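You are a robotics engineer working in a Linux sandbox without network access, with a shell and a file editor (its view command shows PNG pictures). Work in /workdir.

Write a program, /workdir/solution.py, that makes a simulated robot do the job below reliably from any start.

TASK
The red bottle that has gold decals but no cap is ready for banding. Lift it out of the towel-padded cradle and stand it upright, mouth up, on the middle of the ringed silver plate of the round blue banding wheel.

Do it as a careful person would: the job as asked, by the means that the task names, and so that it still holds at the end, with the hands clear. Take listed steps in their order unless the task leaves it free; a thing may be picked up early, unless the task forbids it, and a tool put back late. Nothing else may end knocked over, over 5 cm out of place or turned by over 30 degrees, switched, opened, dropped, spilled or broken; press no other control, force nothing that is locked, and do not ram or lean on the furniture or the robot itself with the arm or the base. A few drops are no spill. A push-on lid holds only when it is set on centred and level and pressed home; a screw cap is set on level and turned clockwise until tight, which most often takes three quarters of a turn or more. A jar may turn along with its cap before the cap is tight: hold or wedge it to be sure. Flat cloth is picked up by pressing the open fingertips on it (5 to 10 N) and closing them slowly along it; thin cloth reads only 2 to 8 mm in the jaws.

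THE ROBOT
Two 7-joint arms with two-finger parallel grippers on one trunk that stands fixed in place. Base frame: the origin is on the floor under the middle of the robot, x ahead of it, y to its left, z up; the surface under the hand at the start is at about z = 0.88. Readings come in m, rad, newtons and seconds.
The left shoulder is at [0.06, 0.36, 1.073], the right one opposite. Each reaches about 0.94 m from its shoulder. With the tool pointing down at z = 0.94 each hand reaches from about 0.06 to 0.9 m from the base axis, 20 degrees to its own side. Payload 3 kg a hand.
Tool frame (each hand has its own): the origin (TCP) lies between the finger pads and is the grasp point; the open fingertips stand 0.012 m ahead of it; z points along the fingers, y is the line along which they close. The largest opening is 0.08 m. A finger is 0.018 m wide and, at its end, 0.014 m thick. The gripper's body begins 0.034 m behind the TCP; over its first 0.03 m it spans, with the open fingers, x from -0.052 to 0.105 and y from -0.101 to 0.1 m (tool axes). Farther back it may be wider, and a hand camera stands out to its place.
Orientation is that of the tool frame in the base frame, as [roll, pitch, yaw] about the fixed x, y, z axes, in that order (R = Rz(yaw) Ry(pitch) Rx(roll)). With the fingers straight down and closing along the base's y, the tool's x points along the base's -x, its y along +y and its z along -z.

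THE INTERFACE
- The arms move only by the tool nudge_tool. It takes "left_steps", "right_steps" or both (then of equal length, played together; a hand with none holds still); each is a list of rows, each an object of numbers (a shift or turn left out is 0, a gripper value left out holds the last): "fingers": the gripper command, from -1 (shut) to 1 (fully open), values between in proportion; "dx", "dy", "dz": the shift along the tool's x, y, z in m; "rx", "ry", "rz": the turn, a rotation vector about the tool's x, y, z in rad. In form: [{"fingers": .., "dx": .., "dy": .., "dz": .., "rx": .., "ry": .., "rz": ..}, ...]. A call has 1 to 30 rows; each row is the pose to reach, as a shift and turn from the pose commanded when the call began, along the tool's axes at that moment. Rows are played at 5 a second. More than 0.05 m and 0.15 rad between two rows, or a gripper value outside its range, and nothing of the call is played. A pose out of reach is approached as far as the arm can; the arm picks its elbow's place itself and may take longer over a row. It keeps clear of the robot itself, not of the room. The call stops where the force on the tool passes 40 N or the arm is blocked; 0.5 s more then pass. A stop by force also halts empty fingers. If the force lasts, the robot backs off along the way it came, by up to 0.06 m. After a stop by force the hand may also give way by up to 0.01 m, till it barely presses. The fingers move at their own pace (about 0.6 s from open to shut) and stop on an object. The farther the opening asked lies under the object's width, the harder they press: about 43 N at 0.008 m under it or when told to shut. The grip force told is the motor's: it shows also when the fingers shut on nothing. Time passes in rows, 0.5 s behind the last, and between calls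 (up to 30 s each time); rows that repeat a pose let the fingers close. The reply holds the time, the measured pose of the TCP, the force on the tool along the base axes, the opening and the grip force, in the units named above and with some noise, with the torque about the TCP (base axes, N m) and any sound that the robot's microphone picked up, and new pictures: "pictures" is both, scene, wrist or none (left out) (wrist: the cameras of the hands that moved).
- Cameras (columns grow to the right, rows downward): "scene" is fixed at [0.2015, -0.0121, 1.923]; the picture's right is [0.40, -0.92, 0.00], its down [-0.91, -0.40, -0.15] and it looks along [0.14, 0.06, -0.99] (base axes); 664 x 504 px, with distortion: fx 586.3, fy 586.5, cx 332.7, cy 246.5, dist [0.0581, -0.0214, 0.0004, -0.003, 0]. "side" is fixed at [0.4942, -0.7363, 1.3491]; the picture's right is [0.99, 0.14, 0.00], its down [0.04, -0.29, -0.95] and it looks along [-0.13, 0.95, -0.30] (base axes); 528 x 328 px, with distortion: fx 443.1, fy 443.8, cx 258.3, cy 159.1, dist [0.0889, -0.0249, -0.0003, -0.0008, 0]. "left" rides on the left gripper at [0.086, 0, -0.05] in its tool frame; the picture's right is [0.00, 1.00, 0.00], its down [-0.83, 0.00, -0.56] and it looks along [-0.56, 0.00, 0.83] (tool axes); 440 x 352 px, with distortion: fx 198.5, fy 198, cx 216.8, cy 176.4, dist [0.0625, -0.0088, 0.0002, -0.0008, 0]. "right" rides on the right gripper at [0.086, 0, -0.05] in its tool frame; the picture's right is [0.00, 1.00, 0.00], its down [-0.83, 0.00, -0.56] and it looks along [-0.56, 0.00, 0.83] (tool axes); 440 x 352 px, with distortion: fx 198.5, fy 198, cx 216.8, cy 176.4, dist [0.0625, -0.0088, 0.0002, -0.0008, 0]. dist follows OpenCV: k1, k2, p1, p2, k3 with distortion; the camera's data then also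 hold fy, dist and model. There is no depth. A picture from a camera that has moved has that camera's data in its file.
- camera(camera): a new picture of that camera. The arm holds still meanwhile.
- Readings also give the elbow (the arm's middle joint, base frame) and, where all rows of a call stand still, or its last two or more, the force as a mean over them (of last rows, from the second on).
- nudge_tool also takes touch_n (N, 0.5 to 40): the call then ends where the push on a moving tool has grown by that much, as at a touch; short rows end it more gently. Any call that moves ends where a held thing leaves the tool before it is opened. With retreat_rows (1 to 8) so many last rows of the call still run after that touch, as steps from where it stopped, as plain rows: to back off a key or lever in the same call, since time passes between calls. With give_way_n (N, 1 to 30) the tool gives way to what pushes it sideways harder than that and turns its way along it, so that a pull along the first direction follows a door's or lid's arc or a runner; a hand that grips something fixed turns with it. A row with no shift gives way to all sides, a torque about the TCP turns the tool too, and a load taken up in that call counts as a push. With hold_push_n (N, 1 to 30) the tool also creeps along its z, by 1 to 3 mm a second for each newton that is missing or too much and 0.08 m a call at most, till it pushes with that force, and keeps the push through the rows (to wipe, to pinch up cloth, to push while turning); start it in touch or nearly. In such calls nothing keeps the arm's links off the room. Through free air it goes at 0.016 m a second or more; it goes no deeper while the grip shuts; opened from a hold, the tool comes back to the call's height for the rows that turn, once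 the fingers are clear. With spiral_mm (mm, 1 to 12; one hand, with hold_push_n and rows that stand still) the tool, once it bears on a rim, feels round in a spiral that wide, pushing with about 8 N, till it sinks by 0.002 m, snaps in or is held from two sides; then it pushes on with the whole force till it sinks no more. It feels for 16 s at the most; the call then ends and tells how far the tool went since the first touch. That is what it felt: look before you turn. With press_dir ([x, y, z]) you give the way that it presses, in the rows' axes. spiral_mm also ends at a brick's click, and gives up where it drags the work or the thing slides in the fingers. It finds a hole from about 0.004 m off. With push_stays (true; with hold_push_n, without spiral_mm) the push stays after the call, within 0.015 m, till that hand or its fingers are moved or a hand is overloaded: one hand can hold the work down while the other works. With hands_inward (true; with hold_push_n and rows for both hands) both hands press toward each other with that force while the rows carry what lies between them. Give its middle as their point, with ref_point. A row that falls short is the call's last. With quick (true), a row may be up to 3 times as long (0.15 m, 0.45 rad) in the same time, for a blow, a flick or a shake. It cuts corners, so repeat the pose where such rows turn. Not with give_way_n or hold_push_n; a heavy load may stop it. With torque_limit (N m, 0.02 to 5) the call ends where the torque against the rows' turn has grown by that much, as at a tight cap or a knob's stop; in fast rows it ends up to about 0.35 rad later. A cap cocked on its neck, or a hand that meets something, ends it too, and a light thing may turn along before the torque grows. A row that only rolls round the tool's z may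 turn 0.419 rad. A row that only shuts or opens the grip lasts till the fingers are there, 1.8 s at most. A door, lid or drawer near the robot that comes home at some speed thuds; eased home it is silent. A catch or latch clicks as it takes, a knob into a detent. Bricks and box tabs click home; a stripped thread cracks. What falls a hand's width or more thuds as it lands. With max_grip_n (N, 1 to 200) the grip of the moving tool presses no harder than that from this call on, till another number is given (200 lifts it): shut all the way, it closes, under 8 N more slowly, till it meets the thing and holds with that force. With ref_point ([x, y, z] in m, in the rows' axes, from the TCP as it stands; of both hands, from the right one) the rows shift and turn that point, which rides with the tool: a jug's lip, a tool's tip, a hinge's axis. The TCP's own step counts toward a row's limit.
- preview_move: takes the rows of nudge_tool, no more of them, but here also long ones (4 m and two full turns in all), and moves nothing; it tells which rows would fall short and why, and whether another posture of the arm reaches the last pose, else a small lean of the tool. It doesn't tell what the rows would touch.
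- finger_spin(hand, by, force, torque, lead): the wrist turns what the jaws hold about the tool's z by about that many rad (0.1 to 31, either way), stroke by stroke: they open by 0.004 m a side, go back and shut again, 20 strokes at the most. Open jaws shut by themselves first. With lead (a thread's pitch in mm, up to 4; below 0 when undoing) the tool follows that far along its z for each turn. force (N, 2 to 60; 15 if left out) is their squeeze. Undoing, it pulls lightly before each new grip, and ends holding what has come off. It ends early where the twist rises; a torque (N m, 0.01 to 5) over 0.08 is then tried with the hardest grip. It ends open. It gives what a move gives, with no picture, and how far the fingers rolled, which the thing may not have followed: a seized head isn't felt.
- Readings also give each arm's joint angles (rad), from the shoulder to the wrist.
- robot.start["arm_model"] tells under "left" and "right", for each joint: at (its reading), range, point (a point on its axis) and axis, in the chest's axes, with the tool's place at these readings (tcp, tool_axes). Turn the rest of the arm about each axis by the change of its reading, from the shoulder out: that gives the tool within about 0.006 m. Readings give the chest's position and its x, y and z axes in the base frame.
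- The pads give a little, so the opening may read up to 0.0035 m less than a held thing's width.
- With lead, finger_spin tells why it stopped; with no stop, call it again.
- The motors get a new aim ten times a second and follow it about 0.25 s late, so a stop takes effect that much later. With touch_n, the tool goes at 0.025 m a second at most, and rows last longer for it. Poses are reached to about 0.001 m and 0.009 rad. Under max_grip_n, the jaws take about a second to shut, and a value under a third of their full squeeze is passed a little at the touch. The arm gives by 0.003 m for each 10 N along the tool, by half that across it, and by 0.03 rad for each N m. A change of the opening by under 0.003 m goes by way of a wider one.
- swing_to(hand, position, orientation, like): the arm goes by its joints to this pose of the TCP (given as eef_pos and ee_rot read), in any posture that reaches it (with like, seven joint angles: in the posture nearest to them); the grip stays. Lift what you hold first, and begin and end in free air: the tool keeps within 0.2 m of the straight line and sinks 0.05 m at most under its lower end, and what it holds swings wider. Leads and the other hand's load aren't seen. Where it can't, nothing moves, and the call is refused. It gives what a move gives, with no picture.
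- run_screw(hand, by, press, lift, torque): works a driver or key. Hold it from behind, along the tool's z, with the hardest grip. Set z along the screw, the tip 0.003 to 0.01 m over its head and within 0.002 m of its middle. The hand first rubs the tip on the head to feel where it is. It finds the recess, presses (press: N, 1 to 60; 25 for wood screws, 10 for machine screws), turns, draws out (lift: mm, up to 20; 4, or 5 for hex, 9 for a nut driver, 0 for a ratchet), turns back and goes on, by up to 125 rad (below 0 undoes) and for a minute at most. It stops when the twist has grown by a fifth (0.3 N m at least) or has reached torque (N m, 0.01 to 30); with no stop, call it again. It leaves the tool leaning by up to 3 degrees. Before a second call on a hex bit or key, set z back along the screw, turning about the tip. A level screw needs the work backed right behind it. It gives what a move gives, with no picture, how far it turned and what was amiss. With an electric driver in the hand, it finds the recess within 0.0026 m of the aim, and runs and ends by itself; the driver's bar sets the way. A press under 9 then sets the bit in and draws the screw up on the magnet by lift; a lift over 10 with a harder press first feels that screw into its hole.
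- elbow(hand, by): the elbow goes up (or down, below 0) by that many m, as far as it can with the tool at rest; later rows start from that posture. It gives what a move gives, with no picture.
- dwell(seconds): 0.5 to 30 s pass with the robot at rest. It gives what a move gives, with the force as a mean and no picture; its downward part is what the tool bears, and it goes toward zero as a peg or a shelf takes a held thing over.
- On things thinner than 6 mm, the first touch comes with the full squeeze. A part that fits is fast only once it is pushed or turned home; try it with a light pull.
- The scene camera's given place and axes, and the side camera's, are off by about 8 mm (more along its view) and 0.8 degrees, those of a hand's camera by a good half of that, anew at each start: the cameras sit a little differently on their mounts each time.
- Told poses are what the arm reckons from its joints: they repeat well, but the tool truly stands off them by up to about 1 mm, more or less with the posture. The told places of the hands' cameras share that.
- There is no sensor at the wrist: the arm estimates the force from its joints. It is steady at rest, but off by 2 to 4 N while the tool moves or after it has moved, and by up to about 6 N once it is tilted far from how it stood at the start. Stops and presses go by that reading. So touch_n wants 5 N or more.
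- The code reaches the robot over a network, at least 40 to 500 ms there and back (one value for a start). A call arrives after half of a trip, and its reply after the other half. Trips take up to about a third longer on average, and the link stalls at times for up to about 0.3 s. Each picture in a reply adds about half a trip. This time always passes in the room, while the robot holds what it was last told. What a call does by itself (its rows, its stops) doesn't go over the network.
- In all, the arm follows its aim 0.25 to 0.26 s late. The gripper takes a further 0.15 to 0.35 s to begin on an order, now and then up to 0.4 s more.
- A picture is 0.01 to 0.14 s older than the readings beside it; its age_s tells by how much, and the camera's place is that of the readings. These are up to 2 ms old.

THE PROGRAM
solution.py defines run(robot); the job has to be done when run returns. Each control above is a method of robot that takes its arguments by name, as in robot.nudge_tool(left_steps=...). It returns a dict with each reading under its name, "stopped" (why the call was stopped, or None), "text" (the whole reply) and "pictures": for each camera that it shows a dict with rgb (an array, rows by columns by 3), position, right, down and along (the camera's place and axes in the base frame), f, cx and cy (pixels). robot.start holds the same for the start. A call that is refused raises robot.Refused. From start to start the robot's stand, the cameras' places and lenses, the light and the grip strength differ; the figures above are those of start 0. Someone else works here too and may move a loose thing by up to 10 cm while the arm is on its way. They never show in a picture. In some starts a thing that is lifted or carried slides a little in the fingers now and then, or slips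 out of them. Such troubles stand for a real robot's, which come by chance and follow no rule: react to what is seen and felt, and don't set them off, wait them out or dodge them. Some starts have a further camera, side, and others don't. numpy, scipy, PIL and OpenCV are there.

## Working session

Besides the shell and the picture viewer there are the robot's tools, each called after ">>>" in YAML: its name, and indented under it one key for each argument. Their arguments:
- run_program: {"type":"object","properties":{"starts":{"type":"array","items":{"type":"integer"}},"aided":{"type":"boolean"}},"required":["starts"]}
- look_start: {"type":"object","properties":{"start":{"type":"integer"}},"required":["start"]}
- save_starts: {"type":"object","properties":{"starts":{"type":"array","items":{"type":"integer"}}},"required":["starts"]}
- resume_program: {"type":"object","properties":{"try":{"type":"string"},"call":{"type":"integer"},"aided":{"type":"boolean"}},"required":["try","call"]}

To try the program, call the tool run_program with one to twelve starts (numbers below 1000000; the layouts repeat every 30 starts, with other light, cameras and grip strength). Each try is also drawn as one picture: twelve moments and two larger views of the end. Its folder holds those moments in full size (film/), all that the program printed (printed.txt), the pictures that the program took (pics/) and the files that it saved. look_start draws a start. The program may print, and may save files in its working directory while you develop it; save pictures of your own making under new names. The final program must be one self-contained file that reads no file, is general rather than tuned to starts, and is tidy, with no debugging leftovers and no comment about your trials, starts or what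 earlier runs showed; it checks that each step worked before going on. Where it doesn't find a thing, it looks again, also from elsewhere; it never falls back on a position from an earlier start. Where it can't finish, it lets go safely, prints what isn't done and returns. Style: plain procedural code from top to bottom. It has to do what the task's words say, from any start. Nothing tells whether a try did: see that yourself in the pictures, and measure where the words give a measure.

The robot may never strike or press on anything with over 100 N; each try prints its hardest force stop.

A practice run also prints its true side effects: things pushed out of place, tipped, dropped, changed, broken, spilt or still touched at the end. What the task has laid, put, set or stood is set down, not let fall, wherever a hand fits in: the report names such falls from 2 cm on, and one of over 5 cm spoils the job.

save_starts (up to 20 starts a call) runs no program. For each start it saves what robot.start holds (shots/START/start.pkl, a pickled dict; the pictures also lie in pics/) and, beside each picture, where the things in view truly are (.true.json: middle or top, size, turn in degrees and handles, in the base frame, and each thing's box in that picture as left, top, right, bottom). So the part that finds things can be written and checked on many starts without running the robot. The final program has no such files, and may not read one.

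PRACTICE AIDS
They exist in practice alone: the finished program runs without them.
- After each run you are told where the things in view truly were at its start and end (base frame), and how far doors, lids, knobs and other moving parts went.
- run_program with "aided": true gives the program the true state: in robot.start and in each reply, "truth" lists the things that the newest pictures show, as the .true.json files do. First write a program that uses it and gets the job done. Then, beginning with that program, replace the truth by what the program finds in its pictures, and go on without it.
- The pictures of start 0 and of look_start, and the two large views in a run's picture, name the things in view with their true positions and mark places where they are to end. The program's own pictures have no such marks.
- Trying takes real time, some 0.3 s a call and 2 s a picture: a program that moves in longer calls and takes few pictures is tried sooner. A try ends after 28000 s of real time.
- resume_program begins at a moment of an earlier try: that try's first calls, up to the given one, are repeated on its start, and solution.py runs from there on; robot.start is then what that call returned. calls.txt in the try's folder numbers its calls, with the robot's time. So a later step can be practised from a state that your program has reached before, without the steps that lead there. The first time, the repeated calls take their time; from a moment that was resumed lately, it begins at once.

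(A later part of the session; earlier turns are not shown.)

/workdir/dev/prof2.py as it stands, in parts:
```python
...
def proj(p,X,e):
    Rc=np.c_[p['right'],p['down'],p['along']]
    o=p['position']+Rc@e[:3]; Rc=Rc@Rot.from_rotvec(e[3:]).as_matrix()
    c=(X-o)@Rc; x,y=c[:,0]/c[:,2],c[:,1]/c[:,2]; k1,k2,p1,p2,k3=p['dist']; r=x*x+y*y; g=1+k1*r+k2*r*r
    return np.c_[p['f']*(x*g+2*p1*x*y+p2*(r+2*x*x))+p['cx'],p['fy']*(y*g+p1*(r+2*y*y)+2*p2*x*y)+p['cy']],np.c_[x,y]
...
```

```bash
cd /workdir; cat > dev/see.py <<'E'
"""Lift the decorated red bottle out of its cradle and stand it on the banding wheel."""
import cv2
import numpy as np
from scipy.optimize import least_squares
from scipy.signal import fftconvolve
from scipy.spatial.transform import Rotation

UP = np.array([0.0, 0.0, 1.0])
BENCH_Z = 0.88
BENCH_X, BENCH_Y = (0.15, 0.95), (-0.65, 0.70)   # the part of the bench that is searched

# The bottle's red body: its radius at each height over the foot.
BODY_H = np.array([0.0, 0.003, 0.060, 0.114, 0.146, 0.160, 0.168, 0.179])
BODY_R = np.array([0.030, 0.0325, 0.036, 0.0395, 0.0405, 0.0385, 0.0330, 0.011])
MIDDLE_H = 0.09        # a bottle's pose is this point of its axis, and the axis from foot to mouth
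RINGS_R = 0.072        # the rings of the plate lie within this radius
PLATE_OVER_BENCH = 0.06


# ---------------------------------------------------------------- geometry

def unit(v):
    v = np.asarray(v, float)
    return v / np.linalg.norm(v, axis=-1, keepdims=True)


def frame(z, x):
    """Right-handed axes (as columns) with this z, and an x as near to the given one as can be."""
    z = unit(z)
    x = unit(np.asarray(x, float) - z * np.dot(x, z))
    return np.column_stack([x, np.cross(z, x), z])


def frame_round(z):
    return frame(z, np.eye(3)[np.argmin(np.abs(z))])


def turn(vector):
    return cv2.Rodrigues(np.asarray(vector, float))[0]


def angle_between(a, b):
    return np.arccos(np.clip(np.dot(unit(a), unit(b)), -1, 1))


# ---------------------------------------------------------------- cameras

def camera_pose(pic, mount=None):
    """Place and axes of a picture's camera, corrected for how it sits on its mount."""
    mount = pic["mount"] if mount is None else mount
    axes = np.column_stack([pic["right"], pic["down"], pic["along"]])
    return pic["position"] + axes @ mount[:3], axes @ turn(mount[3:])


def project(pic, points, mount=None):
    """Pixels of points in the base frame; those behind the camera land far outside the picture."""
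    origin, axes = camera_pose(pic, mount)
    local = (np.asarray(points) - origin) @ axes
    depth = np.maximum(local[..., 2], 1e-6)
    x, y = np.clip(local[..., 0] / depth, -1.6, 1.6), np.clip(local[..., 1] / depth, -1.6, 1.6)
    k1, k2, p1, p2, k3 = pic.get("dist", np.zeros(5))
    r2 = x * x + y * y
    gain = 1 + r2 * (k1 + r2 * (k2 + r2 * k3))
    u = x * gain + 2 * p1 * x * y + p2 * (r2 + 2 * x * x)
    v = y * gain + 2 * p2 * x * y + p1 * (r2 + 2 * y * y)
    return np.stack([pic["f"] * u + pic["cx"], pic.get("fy", pic["f"]) * v + pic["cy"]], -1)


def rays(pic, pixels):
    matrix = np.array([[pic["f"], 0, pic["cx"]], [0, pic.get("fy", pic["f"]), pic["cy"]], [0, 0, 1]])
    flat = cv2.undistortPoints(np.asarray(pixels, float).reshape(-1, 1, 2), matrix,
                               np.asarray(pic.get("dist", np.zeros(5)), float)).reshape(-1, 2)
    return unit(np.column_stack([flat, np.ones(len(flat))])) @ camera_pose(pic)[1].T


def in_picture(pic, pixels, margin=2):
    height, width = pic["rgb"].shape[:2]
    u, v = pixels[..., 0], pixels[..., 1]
    return (u >= margin) & (v >= margin) & (u < width - margin - 1) & (v < height - margin - 1)


def colours_at(pic, pixels):
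    pixels = pixels.astype(np.float32)
    return cv2.remap(pic["rgb"].astype(np.float32), pixels[..., 0], pixels[..., 1], cv2.INTER_LINEAR,
                     borderMode=cv2.BORDER_REPLICATE)


def channels(rgb):
    return np.moveaxis(rgb.astype(np.float32), -1, 0)


def redness(rgb):
    r, g, b = channels(rgb)
    return (r - np.maximum(g, b)) / (r + 20)


def is_gold(rgb):
    r, g, b = channels(rgb)
    return (r - b > 0.27 * (r + 20)) & (g - b > 0.06 * (r + 20)) & (r > 1.08 * g)


def is_blue(rgb):
    r, g, b = channels(rgb)
    return (b - r > 0.3 * (b + 10)) & (b > 1.08 * g) & (g > 0.9 * r)


# ---------------------------------------------------------------- finding the bottle

def body_points(steps):
    """Circles on the bottle's body, in its own frame."""
    around = np.linspace(0, 2 * np.pi, steps, endpoint=False)
    return np.column_stack([np.outer(BODY_R, np.cos(around)).ravel(), np.outer(BODY_R, np.sin(around)).ravel(),
                            np.repeat(BODY_H - MIDDLE_H, steps)])


def outline(pic, middle, axes):
    """The body's outline in a picture: its points in the bottle's frame, their pixels and outward normals."""
    body = body_points(90)
    sight = middle + body @ axes.T - camera_pose(pic)[0]
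    local = sight @ frame_round(unit(sight[np.argmin(np.linalg.norm(sight, axis=1))]))
    flat = local[:, :2] / np.maximum(local[:, 2:], 1e-4)
    ring = body[cv2.convexHull(flat.astype(np.float32), returnPoints=False)[:, 0]]
    ring = np.vstack([ring, ring[:1]])
    length = np.r_[0, np.cumsum(np.linalg.norm(np.diff(ring, axis=0), axis=1))]
    at = np.linspace(0, length[-1], 180, endpoint=False)
    points = np.column_stack([np.interp(at, length, ring[:, k]) for k in range(3)])
    pixels = project(pic, middle + points @ axes.T)
    tangent = np.roll(pixels, -1, 0) - np.roll(pixels, 1, 0) + 1e-9
    seen = in_picture(pic, pixels, 3)
    return points[seen], pixels[seen], unit(np.column_stack([tangent[:, 1], -tangent[:, 0]]))[seen]


def red_edges(pic, pixels, normals, reach):
    """How far along each normal the red ends, and whether that end is a clear one."""
    step = 0.5
    offsets = np.arange(-reach - 3, reach + 3.01, step)
    rgb = colours_at(pic, pixels[:, None] + offsets[None, :, None] * normals[:, None])
    red, gold = redness(rgb), is_gold(rgb)
    inside = np.where(red > 0.3, 1.0, np.where(gold, 0.1, -1.0))
    end = np.argmax(np.cumsum(inside, 1), 1)
    row, k = np.arange(len(pixels)), np.clip(end, 4, len(offsets) - 5)
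    clear = (end == k) & (red[row, k - 4] > 0.4) & (red[row, k + 4] < 0.22) & ~gold[row, k + 4]
    across = rgb[row[:, None], k[:, None] + np.arange(-4, 5)]
    contrast = across[:, :1] - across[:, -1:]
    share = ((across - across[:, -1:]) * contrast).sum(2) / ((contrast ** 2).sum(2) + 1e-6)
    return offsets[k] + step * (np.clip(share, 0, 1).sum(1) - 4.5), clear


def fit_bottle(pics, middle, axis, reach, doubt=(0.03, 0.3), calibrate=False):
    """Fit the body's outline to the red edges of the pictures, starting within `reach` metres of them.

    `doubt` tells how far the given middle and axis may be off. With `calibrate`, the cameras'
    mounts are solved for as well and kept. Returns the middle, the axis and the matched share.
    """
    mounts = {pic["name"]: pic["mount"] for pic in pics}
    slot = {name: slice(5 + 6 * k, 11 + 6 * k) for k, name in enumerate(mounts)}
    first = frame_round(unit(axis))
    mount_doubt = np.repeat([0.004, 0.008] if calibrate else [0.001, 0.002], 3)
    spread = np.r_[[doubt[0]] * 3, [doubt[1]] * 2, np.tile(mount_doubt, len(mounts))]
    x = np.zeros(len(spread))

    def placed(x):
        return middle + x[:3], first @ turn([x[3], x[4], 0])

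    def misses(x, edges):
        at, axes = placed(x)
        return np.concatenate([
            ((project(pic, at + points @ axes.T, pic["mount"] + x[slot[pic["name"]]]) - found) * normals).sum(1) / scale
            for pic, points, found, normals, scale in edges])

    matched = 0.0
    for shrink in (1, 1, 0.7, 0.5, 0.3, 0.15, 0.0, 0.0):
        at, axes = placed(x)
        edges, sampled = [], 0
        for pic in pics:
            moved = dict(pic, mount=pic["mount"] + x[slot[pic["name"]]])
            points, pixels, normals = outline(moved, at, axes)
            if len(points) < 10:
                continue
            per_metre = pic["f"] / np.linalg.norm(at - pic["position"])
            span = int(np.clip(shrink * reach * per_metre, 3, 40))
            offset, clear = red_edges(pic, pixels, normals, span)
            found = pixels + offset[:, None] * normals
            edges.append((pic, points[clear], found[clear], normals[clear], 0.2 * span))
            sampled += len(points)
        if sum(len(edge[1]) for edge in edges) < 15:
            return middle, unit(axis), 0.0
        for _ in range(3):
            miss = misses(x, edges)
            slope = np.column_stack([(misses(x + 1e-5 * e, edges) - miss) / 1e-5 for e in np.eye(len(x))])
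            weighted = slope.T * 0.3 / (1 + miss ** 2)
            x = x - np.linalg.solve(weighted @ slope + np.diag(spread ** -2.0), weighted @ miss + x / spread ** 2)
        matched = np.sum(np.abs(misses(x, edges)) < 2) / sampled
    if calibrate and matched > 0.3:
        for name, mount in mounts.items():
            mount += x[slot[name]]
    at, axes = placed(x)
    return at, axes[:, 2], matched


def cover(pic, middle, axis):
    """The shares of red and of gold within the body's outline, and of blue round about it."""
    pixels = outline(pic, middle, frame_round(axis))[1]
    if len(pixels) < 10:
        return 0.0, 0.0, 0.0
    mask = np.zeros(pic["rgb"].shape[:2], np.uint8)
    cv2.fillConvexPoly(mask, cv2.convexHull(np.round(pixels).astype(np.int32)), 1)
    width = int(np.clip(0.02 * pic["f"] / np.linalg.norm(middle - pic["position"]), 2, 30))
    within = pic["rgb"][cv2.erode(mask, np.ones((3, 3))) > 0]
    round_about = pic["rgb"][cv2.dilate(mask, np.ones((2 * width + 1,) * 2)) > mask]
    if min(len(within), len(round_about)) == 0:
        return 0.0, 0.0, 0.0
    gold = is_gold(within)
    return np.mean((redness(within) > 0.3) & ~gold), gold.mean(), is_blue(round_about).mean()


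def over_bench(point):
    return (BENCH_X[0] < point[0] < BENCH_X[1] and BENCH_Y[0] < point[1] < BENCH_Y[1]
            and -0.04 < point[2] - BENCH_Z < 0.25)


def pose_guesses(pic, contour):
    """Poses, lying either way round or standing, that would give a red patch of this shape."""
    sight = rays(pic, contour)
    view = frame_round(unit(sight.mean(0)))
    local = sight @ view
    corners = cv2.boxPoints(cv2.minAreaRect((local[:, :2] / local[:, 2:]).astype(np.float32)))
    short, long = sorted([corners[1] - corners[0], corners[2] - corners[1]], key=np.linalg.norm)
    distance = 2 * BODY_R.max() / max(np.linalg.norm(short), 1e-3)
    origin = camera_pose(pic)[0]
    centre = origin + distance * view @ np.r_[corners.mean(0), 1]
    if not over_bench(np.r_[centre[:2], np.clip(BENCH_Z, centre[2] - 0.15, centre[2] + 0.15)]):
        return []
    level = unit(np.cross(view[:, :2] @ short, UP) + 1e-9)
    guesses = [(centre, UP)]
    for axis in (unit(level + 0.15 * UP), unit(-level + 0.15 * UP)):
        foreshortening = max(np.linalg.norm(np.cross(axis, view[:, 2])), 0.5)
        half = min(0.5 * distance * np.linalg.norm(long) / foreshortening, 0.1)
        guesses.append((centre + (half + MIDDLE_H - BODY_H[-1]) * axis, axis))
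    return guesses


def spot_bottles(pic):
    """The red bottles with gold decals on the bench in one picture, the clearest first."""
    red = cv2.morphologyEx((redness(pic["rgb"]) > 0.35).astype(np.uint8), cv2.MORPH_OPEN, np.ones((2, 2)))
    red = cv2.morphologyEx(red, cv2.MORPH_CLOSE, np.ones((5, 5)))
    patches = sorted(cv2.findContours(red, cv2.RETR_EXTERNAL, cv2.CHAIN_APPROX_NONE)[0], key=cv2.contourArea)
    bottles = []
    for patch in patches[-6:]:
        if cv2.contourArea(patch) < 250:
            continue
        fits = [fit_bottle([pic], middle, axis, 0.03, (0.04, 0.15)) for middle, axis in pose_guesses(pic, patch)]
        if not fits:
            continue
        middle, axis, matched = max(fits, key=lambda fit: fit[2])
        red_share, gold_share, blue_share = cover(pic, middle, axis)
        if over_bench(middle) and matched > 0.3 and red_share > 0.4 and gold_share > 0.015:
            bottles.append({"middle": middle, "axis": axis, "matched": matched, "on_towel": blue_share > 0.05})
    return sorted(bottles, key=lambda bottle: -bottle["matched"])


# ---------------------------------------------------------------- finding the wheel

def edges_from_above(pic, xs, ys, z):
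    """Brightness edges of the picture laid on a level plane, as complex numbers up to 1 long."""
    x, y = np.meshgrid(xs, ys)
    pixels = project(pic, np.stack([x, y, np.full_like(x, z)], -1))
    rgb = colours_at(pic, pixels)
    grey = cv2.GaussianBlur(np.log(rgb.mean(2) + 15), (0, 0), 0.001 / (xs[1] - xs[0]) + 0.5)
    edge = (cv2.Scharr(grey, -1, 1, 0) + 1j * cv2.Scharr(grey, -1, 0, 1)) / (32 * (xs[1] - xs[0]))
    usable = cv2.erode((in_picture(pic, pixels) & (redness(rgb) < 0.25)).astype(np.uint8), np.ones((5, 5)))
    return x + 1j * y, usable * edge / np.sqrt(np.abs(edge) ** 2 + 8.0 ** 2)


def spot_plate(pic, z):
    """The middle of the best set of concentric rings, taken to lie at height z, and how ring-like it is."""
    step = 0.002
    place, edge = edges_from_above(pic, np.arange(*BENCH_X, step), np.arange(*BENCH_Y, step), z)
    span = step * np.arange(-round(RINGS_R / step), round(RINGS_R / step) + 1)
    spoke = span[None] + 1j * span[:, None]
    kernel = np.exp(-2j * np.angle(spoke)) * (np.abs(spoke) < RINGS_R) * (np.abs(spoke) > 0.008)
    score = fftconvolve(edge ** 2, kernel, mode="same").real / np.abs(kernel).sum()
    middle = place.flat[np.argmax(score)]

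    span = np.arange(-RINGS_R - 0.01, RINGS_R + 0.01, 0.001)
    place, edge = edges_from_above(pic, middle.real + span, middle.imag + span, z)
    normal = np.exp(1j * np.angle(edge)).ravel()
    lines = np.column_stack([-normal.imag, normal.real])
    for _ in range(8):
        spoke = place.ravel() - middle
        miss = lines[:, 0] * spoke.real + lines[:, 1] * spoke.imag
        weight = np.abs(edge.ravel()) ** 2 * (np.abs(spoke) < RINGS_R) / (1 + (miss / 0.003) ** 2) ** 2
        shift = np.linalg.solve((lines.T * weight) @ lines + np.eye(2), (lines.T * weight) @ miss)
        middle += shift[0] + 1j * shift[1]
    return np.array([middle.real, middle.imag, z]), score.max()
E
cat > dev/t1.py <<'E'
import sys,pickle,json,time; sys.path.insert(0,'dev')
from see import *
np.set_printoptions(precision=3,suppress=True,linewidth=200)
def load(s):
    d=pickle.load(open(f'shots/{s}/start.pkl','rb')); t=json.load(open(f'shots/{s}/pics/000_scene.true.json'))['things']
    c=np.array([x for x in t if x['name']=='decorated bottle'][0]['centre']); w=np.array([x for x in t if x['name']=='banding wheel' and 'top' in x][0]['top'])
    return {k:dict(p,name=k,mount=np.zeros(6)) for k,p in d['pictures'].items()},c,w
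if __name__=='__main__':
  for s in range(40):
    P,c,w=load(s); o=f'{s:2d}'; t=time.time()
    for k in ('scene','side'):
        B=spot_bottles(P[k]); o+=f' |{k[:2]} {len(B)}'
        for b in B[:1]: o+=' e%3d a%3d m%.2f g%.2f %d'%(1000*np.linalg.norm(b['middle']+.012*b['axis']-c),np.degrees(angle_between(b['axis'],[.958,-.028,.286])),b['matched'],cover(P[k],b['middle'],b['axis'])[1],b['on_towel'])
    o+=' r%d'%len(spot_bottles(P['right']))
    for k in ('scene','side','left','right'):
        m,sc=spot_plate(P[k],0.943); o+=' |%3d %.2f'%(1000*np.linalg.norm(m-w),sc)
    print(o,'%.1fs'%(time.time()-t))
E
python3 dev/t1.py
```

```text
 0 |sc 1 e  5 a  0 m0.63 g0.20 1 |si 1 e  1 a 22 m0.66 g0.31 1 r0 |  7 0.76 |  5 0.43 |  5 0.72 |587 0.23 0.6s
 1 |sc 1 e 31 a  0 m0.56 g0.22 1 |si 1 e 12 a 18 m0.67 g0.14 1 r0 | 14 0.69 |  7 0.80 |  4 0.56 |299 0.28 0.9s
 2 |sc 1 e 14 a 10 m0.61 g0.18 1 |si 1 e 15 a 24 m0.67 g0.10 1 r0 | 13 0.83 |  3 0.74 |  5 0.80 |284 0.28 0.8s
 3 |sc 1 e 20 a 12 m0.71 g0.19 1 |si 0 r0 | 14 0.71 | 10 0.72 |  8 0.36 |301 0.26 0.7s
 4 |sc 1 e  4 a  8 m0.61 g0.18 1 |si 1 e 16 a 23 m0.68 g0.13 1 r1 | 11 0.44 |  5 0.78 |  2 0.69 |  4 0.32 0.9s
 5 |sc 1 e 24 a 13 m0.66 g0.18 1 |si 1 e 12 a 19 m0.73 g0.38 1 r1 |  3 0.76 |130 0.39 |  1 0.82 |571 0.28 0.7s
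 6 |sc 1 e  9 a 15 m0.59 g0.17 1 |si 1 e 12 a 22 m0.68 g0.12 1 r0 | 12 0.78 |  6 0.76 |  9 0.58 |290 0.27 0.7s
 7 |sc 1 e  3 a 14 m0.54 g0.20 1 |si 1 e 10 a 20 m0.72 g0.12 1 r1 |  4 0.76 | 10 0.78 |  4 0.71 |285 0.28 0.8s
 8 |sc 1 e 27 a  6 m0.54 g0.21 1 |si 1 e 13 a  5 m0.74 g0.37 1 r1 | 30 0.75 | 34 0.35 |  5 0.78 |  7 0.46 0.7s
 9 |sc 1 e 24 a 16 m0.58 g0.15 1 |si 1 e 21 a 26 m0.64 g0.09 1 r0 |  6 0.71 |  6 0.77 | 16 0.30 |289 0.26 0.8s
10 |sc 1 e 13 a 14 m0.58 g0.19 1 |si 1 e  7 a 16 m0.69 g0.34 1 r1 | 16 0.78 | 12 0.35 |  4 0.68 |282 0.27 0.6s
11 |sc 1 e 13 a  3 m0.52 g0.13 1 |si 1 e 24 a 14 m0.73 g0.12 1 r1 | 12 0.65 | 13 0.82 |  5 0.68 |273 0.29 0.8s
12 |sc 1 e 15 a  1 m0.66 g0.15 1 |si 1 e  7 a 21 m0.68 g0.36 1 r0 | 14 0.64 |141 0.45 |  3 0.79 |290 0.25 0.6s
13 |sc 1 e 23 a  1 m0.68 g0.20 1 |si 1 e  6 a 18 m0.67 g0.37 1 r0 | 20 0.75 |140 0.41 |  1 0.69 |586 0.28 0.8s
14 |sc 1 e  4 a  4 m0.69 g0.12 1 |si 1 e398 a119 m0.39 g0.07 1 r0 |  0 0.65 |  4 0.76 |  7 0.66 |298 0.26 0.7s
15 |sc 1 e 58 a  4 m0.49 g0.18 1 |si 0 r1 | 23 0.77 |147 0.53 |  4 0.79 |285 0.26 0.7s
16 |sc 1 e 93 a 74 m0.53 g0.07 1 |si 0 r2 | 17 0.71 | 11 0.69 |  8 0.79 |272 0.27 0.7s
17 |sc 1 e 19 a  3 m0.68 g0.16 1 |si 1 e  5 a 19 m0.72 g0.11 1 r1 | 14 0.77 |  8 0.71 |  1 0.73 |578 0.28 0.7s
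18 |sc 1 e 13 a  1 m0.64 g0.19 1 |si 1 e  4 a  1 m0.71 g0.28 1 r1 | 11 0.73 | 19 0.49 |  8 0.68 |425 0.27 0.6s
19 |sc 1 e 12 a  2 m0.47 g0.17 1 |si 1 e 12 a  1 m0.68 g0.33 1 r0 | 15 0.75 |  6 0.41 |  5 0.76 |290 0.27 0.5s
20 |sc 1 e 99 a 13 m0.49 g0.19 1 |si 0 r0 | 16 0.78 | 11 0.74 |  5 0.72 |295 0.25 0.5s
21 |sc 1 e 16 a  4 m0.68 g0.15 1 |si 1 e 34 a 23 m0.73 g0.13 1 r1 | 16 0.67 |  8 0.76 |  3 0.72 |578 0.29 0.8s
22 |sc 1 e 19 a 13 m0.63 g0.24 1 |si 1 e 19 a 21 m0.66 g0.34 1 r0 | 16 0.76 | 96 0.43 |  7 0.76 |292 0.25 0.7s
23 |sc 0 |si 1 e  9 a  3 m0.61 g0.30 1 r1 | 14 0.62 | 17 0.59 |  8 0.71 |  4 0.28 0.6s
24 |sc 1 e 18 a  7 m0.74 g0.16 1 |si 1 e 11 a 20 m0.69 g0.12 1 r1 | 19 0.82 | 11 0.72 |  5 0.63 |289 0.27 0.7s
25 |sc 1 e 10 a 14 m0.64 g0.22 1 |si 0 r1 | 11 0.78 |  7 0.69 | 12 0.72 |585 0.27 0.6s
26 |sc 1 e  8 a  1 m0.63 g0.20 1 |si 1 e 17 a 18 m0.72 g0.40 1 r2 |  7 0.74 |124 0.36 |  6 0.71 | 13 0.30 0.7s
27 |sc 1 e 15 a  1 m0.57 g0.16 1 |si 1 e 12 a 13 m0.69 g0.36 1 r1 |  7 0.63 | 16 0.32 |  1 0.71 |286 0.25 0.8s
28 |sc 0 |si 1 e  7 a 16 m0.74 g0.36 1 r1 |  9 0.72 | 10 0.40 |  2 0.74 |  4 0.28 0.7s
29 |sc 1 e 10 a  9 m0.52 g0.19 1 |si 1 e 12 a 18 m0.67 g0.38 1 r1 |  9 0.76 |  8 0.45 |  3 0.74 |  4 0.44 0.7s
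30 |sc 1 e 13 a 12 m0.61 g0.26 1 |si 1 e 13 a 10 m0.72 g0.13 1 r0 | 11 0.73 | 11 0.81 | 12 0.39 |293 0.28 0.6s
31 |sc 1 e 15 a  3 m0.62 g0.22 1 |si 1 e 13 a 22 m0.57 g0.36 1 r1 |  5 0.75 | 24 0.50 | 11 0.46 |579 0.26 0.6s
32 |sc 1 e 57 a 60 m0.61 g0.05 1 |si 1 e  8 a 21 m0.71 g0.38 1 r1 |  6 0.67 |138 0.41 |  4 0.69 |  9 0.64 0.8s
33 |sc 1 e  9 a 15 m0.61 g0.15 1 |si 1 e  5 a  3 m0.71 g0.30 1 r1 |  8 0.69 | 14 0.45 |  5 0.75 | 10 0.26 0.7s
34 |sc 1 e 33 a 25 m0.40 g0.21 1 |si 2 e 12 a  7 m0.73 g0.14 1 r1 | 17 0.73 |  6 0.78 |  3 0.70 | 12 0.33 0.9s
35 |sc 1 e142 a 91 m0.33 g0.22 1 |si 1 e 23 a 22 m0.72 g0.35 1 r1 | 14 0.65 |276 0.24 |  5 0.76 | 12 0.27 0.8s
36 |sc 1 e 15 a  6 m0.64 g0.17 1 |si 1 e  9 a  7 m0.72 g0.35 1 r0 | 14 0.73 |138 0.41 |  1 0.74 |287 0.27 0.7s
37 |sc 1 e 24 a 16 m0.59 g0.20 1 |si 1 e  5 a 21 m0.71 g0.40 1 r2 | 10 0.74 |142 0.43 |  9 0.50 |280 0.27 0.8s
38 |sc 1 e 12 a 15 m0.58 g0.18 1 |si 1 e 14 a 22 m0.68 g0.09 1 r0 | 10 0.74 | 11 0.78 |  6 0.75 |286 0.27 0.9s
39 |sc 1 e 21 a  3 m0.58 g0.15 1 |si 0 r1 | 12 0.70 | 20 0.72 |  6 0.73 |  8 0.41 0.7s
```

```bash
cd /workdir; cat > dev/prof3.py <<'E'
import sys,pickle,json,time; sys.path.insert(0,'dev')
import see
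from see import *
np.set_printoptions(precision=4,suppress=True,linewidth=200)
def tru(p):
    b=[x for x in p['truth'] if x['name']=='decorated bottle']
    return np.array(b[0]['centre'])
A0=unit([.958,-.028,.286])
runs=[]
for s in (0,2,3,4,5,6,7,8):
    P=pickle.load(open(f'runs/006_start{s}/pics.pkl','rb')); m=np.zeros(6)
    g=lambda tags:[dict(p,name='right',mount=m) for p in P if p['cam']=='right' and p['tag'] in tags]
    a=g(('R1','R2','R3','R4')); b=g(('end',))
    runs.append([m,[(a,tru(a[0]),A0),(b,tru(b[0]),UP)]])
P=pickle.load(open('runs/004_start1/pics.pkl','rb')); m=np.zeros(6)
a=[dict(p,name='right',mount=m) for p in P if p['tag'][0]=='b']; runs.append([m,[(a,tru(a[0]),A0)]])
H0=np.array([0.0,0.003,0.030,0.060,0.090,0.114,0.146,0.160,0.168,0.179]); R0=np.interp(H0,see.BODY_H,see.BODY_R); n=len(H0)
x=np.zeros(2*n+5+6*len(runs))
def objpose(x,c,a):
    if a is UP: return c-.012*UP,np.eye(3)
    F=frame_round(a)@turn([x[2*n+3],x[2*n+4],0]); return c+x[2*n:2*n+3]-.012*F[:,2],F
for it,span in enumerate([8,6,4,3,3,3,3]):
    see.BODY_H=H0+x[:n]; see.BODY_R=R0+x[n:2*n]; E=[]
    for k,(m,objs) in enumerate(runs):
        sl=slice(2*n+5+6*k,2*n+11+6*k)
        for pics,c,a in objs:
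            at,F=objpose(x,c,a)
            for p in pics:
                pts,px,nr=outline(dict(p,mount=x[sl]),at,F); off,cl=red_edges(p,px,nr,span); fo=px+off[:,None]*nr
                t=np.interp(pts[:,2]+MIDDLE_H,see.BODY_H,np.arange(n)); th=np.arctan2(pts[:,1],pts[:,0])
                E.append((p,sl,c,a,t[cl],th[cl],fo[cl],nr[cl]))
    def f(x):
        o=[]
        for p,sl,c,a,t,th,fo,nr in E:
            at,F=objpose(x,c,a); h=np.interp(t,np.arange(n),H0+x[:n]); r=np.interp(t,np.arange(n),R0+x[n:2*n])
            o.append(((project(p,at+np.c_[r*np.cos(th),r*np.sin(th),h-MIDDLE_H]@F.T,x[sl])-fo)*nr).sum(1)/(.15*span))
        return np.concatenate(o)
    sp=np.r_[.001,.001,np.full(5,1e-5),.002,.002,.002,np.full(n,.002),np.full(3,.0002),.02,.02,np.tile([.004]*3+[.008]*3,len(runs))]
    for _ in range(2):
        r=f(x); J=np.column_stack([(f(x+1e-6*e)-r)/1e-6 for e in np.eye(len(x))]); W=J.T*.2/(1+r*r)
        x=x-np.linalg.solve(W@J+np.diag(sp**-2.),W@r+x/sp**2)
    print(it,len(r),np.median(np.abs(r))*.15*span)
print(H0+x[:n]); print(R0+x[n:2*n]); print(x[2*n:2*n+5],objpose(x,np.zeros(3),A0)[1][:,2]); print(x[2*n+5:].reshape(-1,6))
pickle.dump(x[2*n+5:].reshape(-1,6),open('dev/mounts.pkl','wb'))
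E
python3 dev/prof3.py
```

```text
0 4030 0.8514372553860596
1 4370 0.5882081945255212
2 4406 0.520122467021219
3 4347 0.5059993942627851
4 4341 0.4948537517612703
5 4345 0.4898571198863214
6 4345 0.4852996016889858
[0.0011 0.003  0.03   0.06   0.09   0.114  0.146  0.1609 0.1689 0.1853]
[0.0325 0.0308 0.0332 0.0363 0.0381 0.0395 0.0407 0.0392 0.0338 0.0042]
[ 0.0003 -0.0004 -0.0005  0.0033  0.0035] [ 0.9589 -0.0245  0.2828]
[[-0.0053 -0.0026  0.0116  0.0042  0.0034 -0.0024]
 [-0.001   0.0002 -0.0133  0.0016 -0.018  -0.0029]
 [-0.0005 -0.0025 -0.0019 -0.0074  0.0023  0.0003]
 [-0.0016  0.0021  0.006   0.01    0.0113 -0.0036]
 [-0.0002  0.005   0.0071  0.0095  0.0012  0.0036]
 [-0.0007 -0.0007  0.0015 -0.0049  0.0034 -0.0039]
 [ 0.0047  0.0017 -0.001   0.0063 -0.0067 -0.0022]
 [-0.0022  0.0037  0.0102  0.0061  0.0073 -0.0085]
 [ 0.0066 -0.0023 -0.0064 -0.0055 -0.0081 -0.0068]]
```

```bash
cd /workdir; python3 - <<'E'
s=open('dev/see.py').read()
s=s.replace("BODY_H = np.array([0.0, 0.003, 0.060, 0.114, 0.146, 0.160, 0.168, 0.179])","BODY_H = np.array([0.001, 0.060, 0.090, 0.114, 0.146, 0.161, 0.169, 0.181])")
s=s.replace("BODY_R = np.array([0.030, 0.0325, 0.036, 0.0395, 0.0405, 0.0385, 0.0330, 0.011])","BODY_R = np.array([0.0325, 0.0363, 0.0381, 0.0395, 0.0407, 0.0392, 0.0338, 0.011])")
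s=s.replace("mount_doubt = np.repeat([0.004, 0.008] if calibrate else [0.001, 0.002], 3)","mount_doubt = MOUNT_DOUBT * (1.0 if calibrate else 0.25)")
s=s.replace("PLATE_OVER_BENCH = 0.06\n","PLATE_OVER_BENCH = 0.06\nMOUNT_DOUBT = np.array([0.004, 0.004, 0.008, 0.008, 0.008, 0.008])   # of a hand's camera: m and rad\n")
open('dev/see.py','w').write(s)
E
cat > dev/t2.py <<'E'
import sys,pickle,json,time; sys.path.insert(0,'dev')
from see import *
np.set_printoptions(precision=1,suppress=True,linewidth=200)
def tru(p):
    b=[x for x in p['truth'] if x['name']=='decorated bottle']
    return np.array(b[0]['centre'])
A0=unit([ 0.9589,-0.0245,0.2828])
def draw(p,m,a):
    pts,px,nr=outline(p,m,frame_round(a)); off,cl=red_edges(p,px,nr,4)
    v=cv2.resize(p['rgb'][:,:,::-1],None,fx=1.1,fy=1.1,interpolation=cv2.INTER_CUBIC)
    for q,c in zip(px,cl): cv2.circle(v,tuple(((q+.5)*1.1).astype(int)),1,(0,255,0) if c else (255,255,0),-1)
    return v
def err(m,a,c,A): return '%s %s'%(1000*(m+.012*a-c),np.degrees(np.cross(A,a)))
if __name__=='__main__':
  ims=[]
  for s in (0,2,3,4,5,6,7,8):
    P=pickle.load(open(f'runs/006_start{s}/pics.pkl','rb')); M={k:np.zeros(6) for k in('left','right','scene')}
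    P={(p['cam'],p['tag']):dict(p,name=p['cam'],mount=M[p['cam']]) for p in P}
    c=tru(P['right','R1'])+[.0003,-.0004,-.0005]
    b=spot_bottles(P['right','R1'])[0]; m,a=b['middle'],b['axis']; print(s,'spot',err(m,a,c,A0),round(b['matched'],2),end=' ')
    V=[P['right','R1']]
    for t in ('R2','R3','R4'):
        V.append(P['right',t]); m,a,q=fit_bottle(V,m,a,0.02,calibrate=t=='R3'); print('|',t,err(m,a,c,A0),round(q,2),end=' ')
    print(M['right']*1000)
    if s in (2,4,8): ims.append(np.hstack([draw(p,m,a) for p in V]))
  cv2.imwrite('dev/v.png',np.vstack(ims))
E
python3 dev/t2.py
```

```text
0 spot [-4.2  2.4 11.8] [ 0.2 -3.  -1. ] 0.65 | R2 [ 0.1 -1.6  9.8] [ 0.3 -1.  -1. ] 0.66 | R3 [ 0.1 -1.2 -0.7] [ 0.1 -0.6 -0.5] 0.64 | R4 [ 0.2 -1.2 -1.1] [ 0.1 -0.6 -0.5] 0.51 [-2.5 -2.7 12.   7.8 -8.9  4. ]
2 spot [ 2.6  5.9 -3.2] [-1.2 12.1  5.2] 0.53 | R2 [ 1.4  3.7 -7.6] [-0.1  2.   0.7] 0.54 | R3 [ 0.1  1.  -5.7] [-0.  -0.3 -0. ] 0.57 | R4 [ 0.1  0.9 -5.7] [ 0.  -0.3 -0.1] 0.46 [-3.3 -1.2 -9.2  6.4 -8.4 -1.3]
3 spot [ 1.9  0.3 -2.3] [ 0.3 -3.2 -1.3] 0.63 | R2 [-1.7 -1.2 -0.3] [ 0.2 -0.9 -0.6] 0.66 | R3 [-1.8 -0.9  1.5] [ 0.  -0.6 -0.1] 0.61 | R4 [-1.8 -0.9  1.6] [ 0.  -0.4 -0.1] 0.48 [ 1.5 -0.4 -4.9  0.3 -3.1  0.1]
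4 spot [-0.5 -2.8  5.8] [ 0.4 -3.6 -1.7] 0.6 | R2 [ 0.6 -2.2  4.7] [ 0.3 -1.1 -1.3] 0.64 | R3 [ 0.4 -1.5  2.3] [ 0.1 -0.3 -0.5] 0.62 | R4 [ 0.4 -1.5  2.2] [ 0.1 -0.3 -0.5] 0.49 [ 1.3  1.   4.   5.  -1.4  2. ]
5 spot [-4.3 -2.3  5.3] [ 0.1 -3.6 -0.7] 0.58 | R2 [ 1.  -1.   1.1] [ 0.1 -1.  -0.6] 0.59 | R3 [ 1.1 -0.2 -0.8] [-0.  -0.3  0.1] 0.6 | R4 [ 1.2 -0.2 -0.8] [-0.  -0.4  0.1] 0.47 [  2.4   1.8   8.2  -1.  -10.7   1.7]
6 spot [-0.2 -1.7  1.8] [ 0.4 -4.3 -1.9] 0.54 | R2 [-0.4 -1.9  1.6] [ 0.3 -1.  -1. ] 0.63 | R3 [-0.4 -1.3 -0. ] [ 0.1 -0.5 -0.2] 0.59 | R4 [-0.4 -1.3 -0.2] [ 0.  -0.5 -0.2] 0.48 [ 1.7  0.5  1.9  3.7 -4.8 -0.5]
7 spot [ 2.2 -2.1 -1.6] [ 0.4 -4.7 -1.9] 0.68 | R2 [-0.2 -0.8 -0.3] [ 0.1 -0.8 -0.6] 0.62 | R3 [-0.6  0.1  2.3] [-0.  -0.1  0.1] 0.61 | R4 [-0.6  0.   2.5] [-0.  -0.   0.1] 0.48 [ 3.5  2.7 -3.   5.  -1.6  1.2]
8 spot [-5.6 -3.1  7.2] [ 0.5 -3.5 -2. ] 0.64 | R2 [ 0.2 -2.3  3.7] [ 0.4 -0.5 -1.5] 0.59 | R3 [ 0.2 -1.6  2. ] [ 0.1  0.1 -0.4] 0.6 | R4 [ 0.3 -1.6  1.7] [ 0.1  0.1 -0.4] 0.49 [ 0.7  3.1  8.5  2.7 -6.7  0.6]
```

View /workdir/dev/v.png

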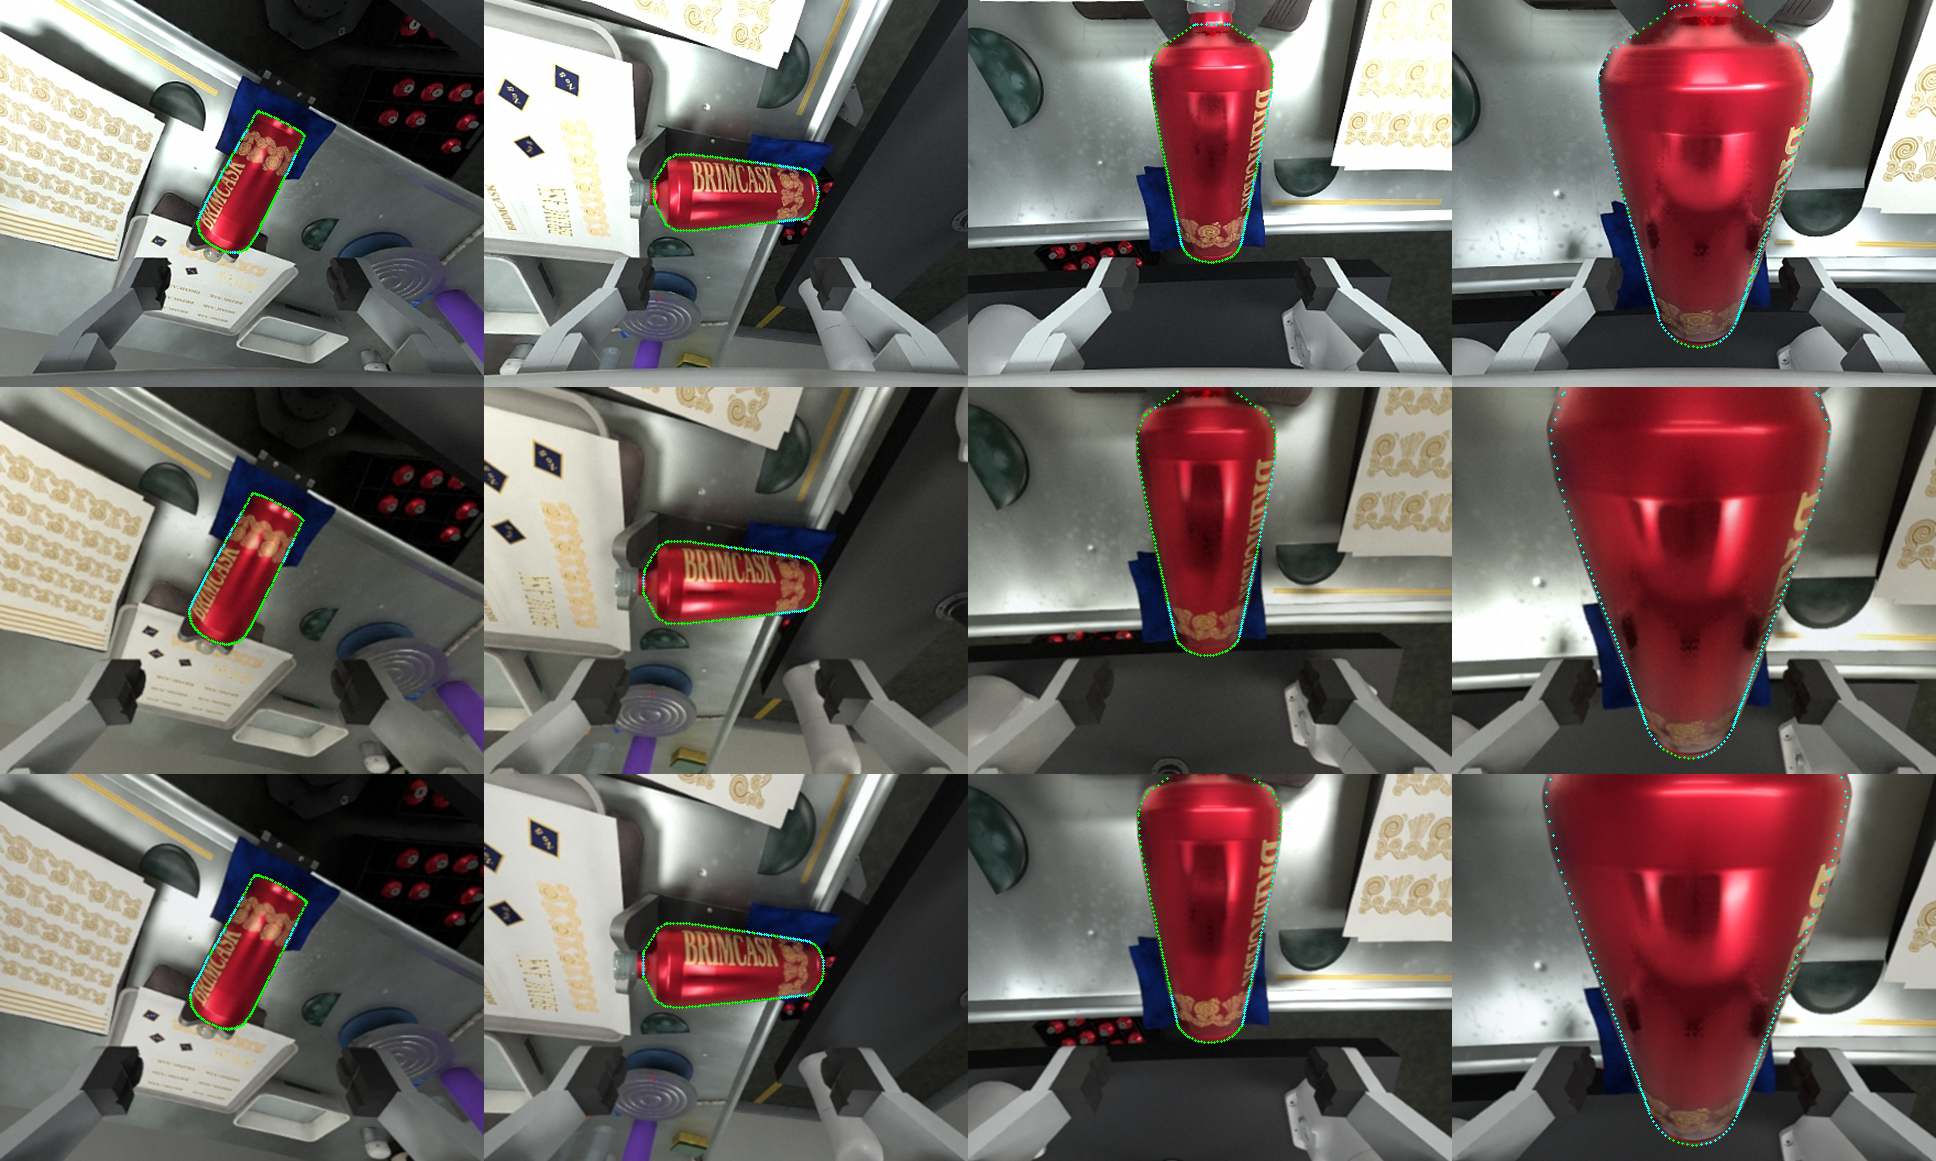

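```bash
cd /workdir; cat > dev/t3.py <<'E'
import sys,pickle; sys.path.insert(0,'dev')
from see import *
from t2 import tru,A0
MM=pickle.load(open('dev/mounts.pkl','rb'))
rows=[]
for k,s in ((1,2),(3,4),(7,8)):
    P=pickle.load(open(f'runs/006_start{s}/pics.pkl','rb')); P={(p['cam'],p['tag']):dict(p,name=p['cam'],mount=MM[k]) for p in P}
    p=P['right','R1']; st=p['state']; R=Rotation.from_euler('xyz',st['right_ee_rot']).as_matrix(); print(s,p['f'],R.T@(p['position']-st['right_eef_pos']),R.T@p['along'])
    row=[]
    for t in ('R2','R3','R4','lift'):
        p=P['right',t]; c=tru(p)+[.0003,-.0004,-.0005]
        pts,px,nr=outline(p,c-.012*A0,frame_round(A0)); d=np.linalg.norm(c-.012*A0+pts@frame_round(A0).T-p['position'],axis=1)
        off=np.linspace(-.008,.008,100)[None]*(p['f']/d)[:,None]
        im=colours_at(p,px[:,None]+off[...,None]*nr[:,None]).astype(np.uint8)[:,:,::-1]
        im=cv2.resize(im,(300,360),interpolation=cv2.INTER_NEAREST); im[::6,150]=(0,255,0); row.append(im)
    row.append(cv2.resize(P['right','over']['rgb'][:,:,::-1],(450,360))); row.append(cv2.resize(P['left','over']['rgb'][:,:,::-1],(450,360)))
    rows.append(np.hstack(row))
cv2.imwrite('dev/v.png',np.vstack(rows))
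E
python3 dev/t3.py
```

```text
2 198.5 [ 0.1  0.  -0. ] [-0.6  0.   0.8]
4 198.5 [ 0.1 -0.  -0.1] [-0.6 -0.   0.8]
8 198.5 [ 0.1 -0.  -0. ] [-0.6 -0.   0.8]
```

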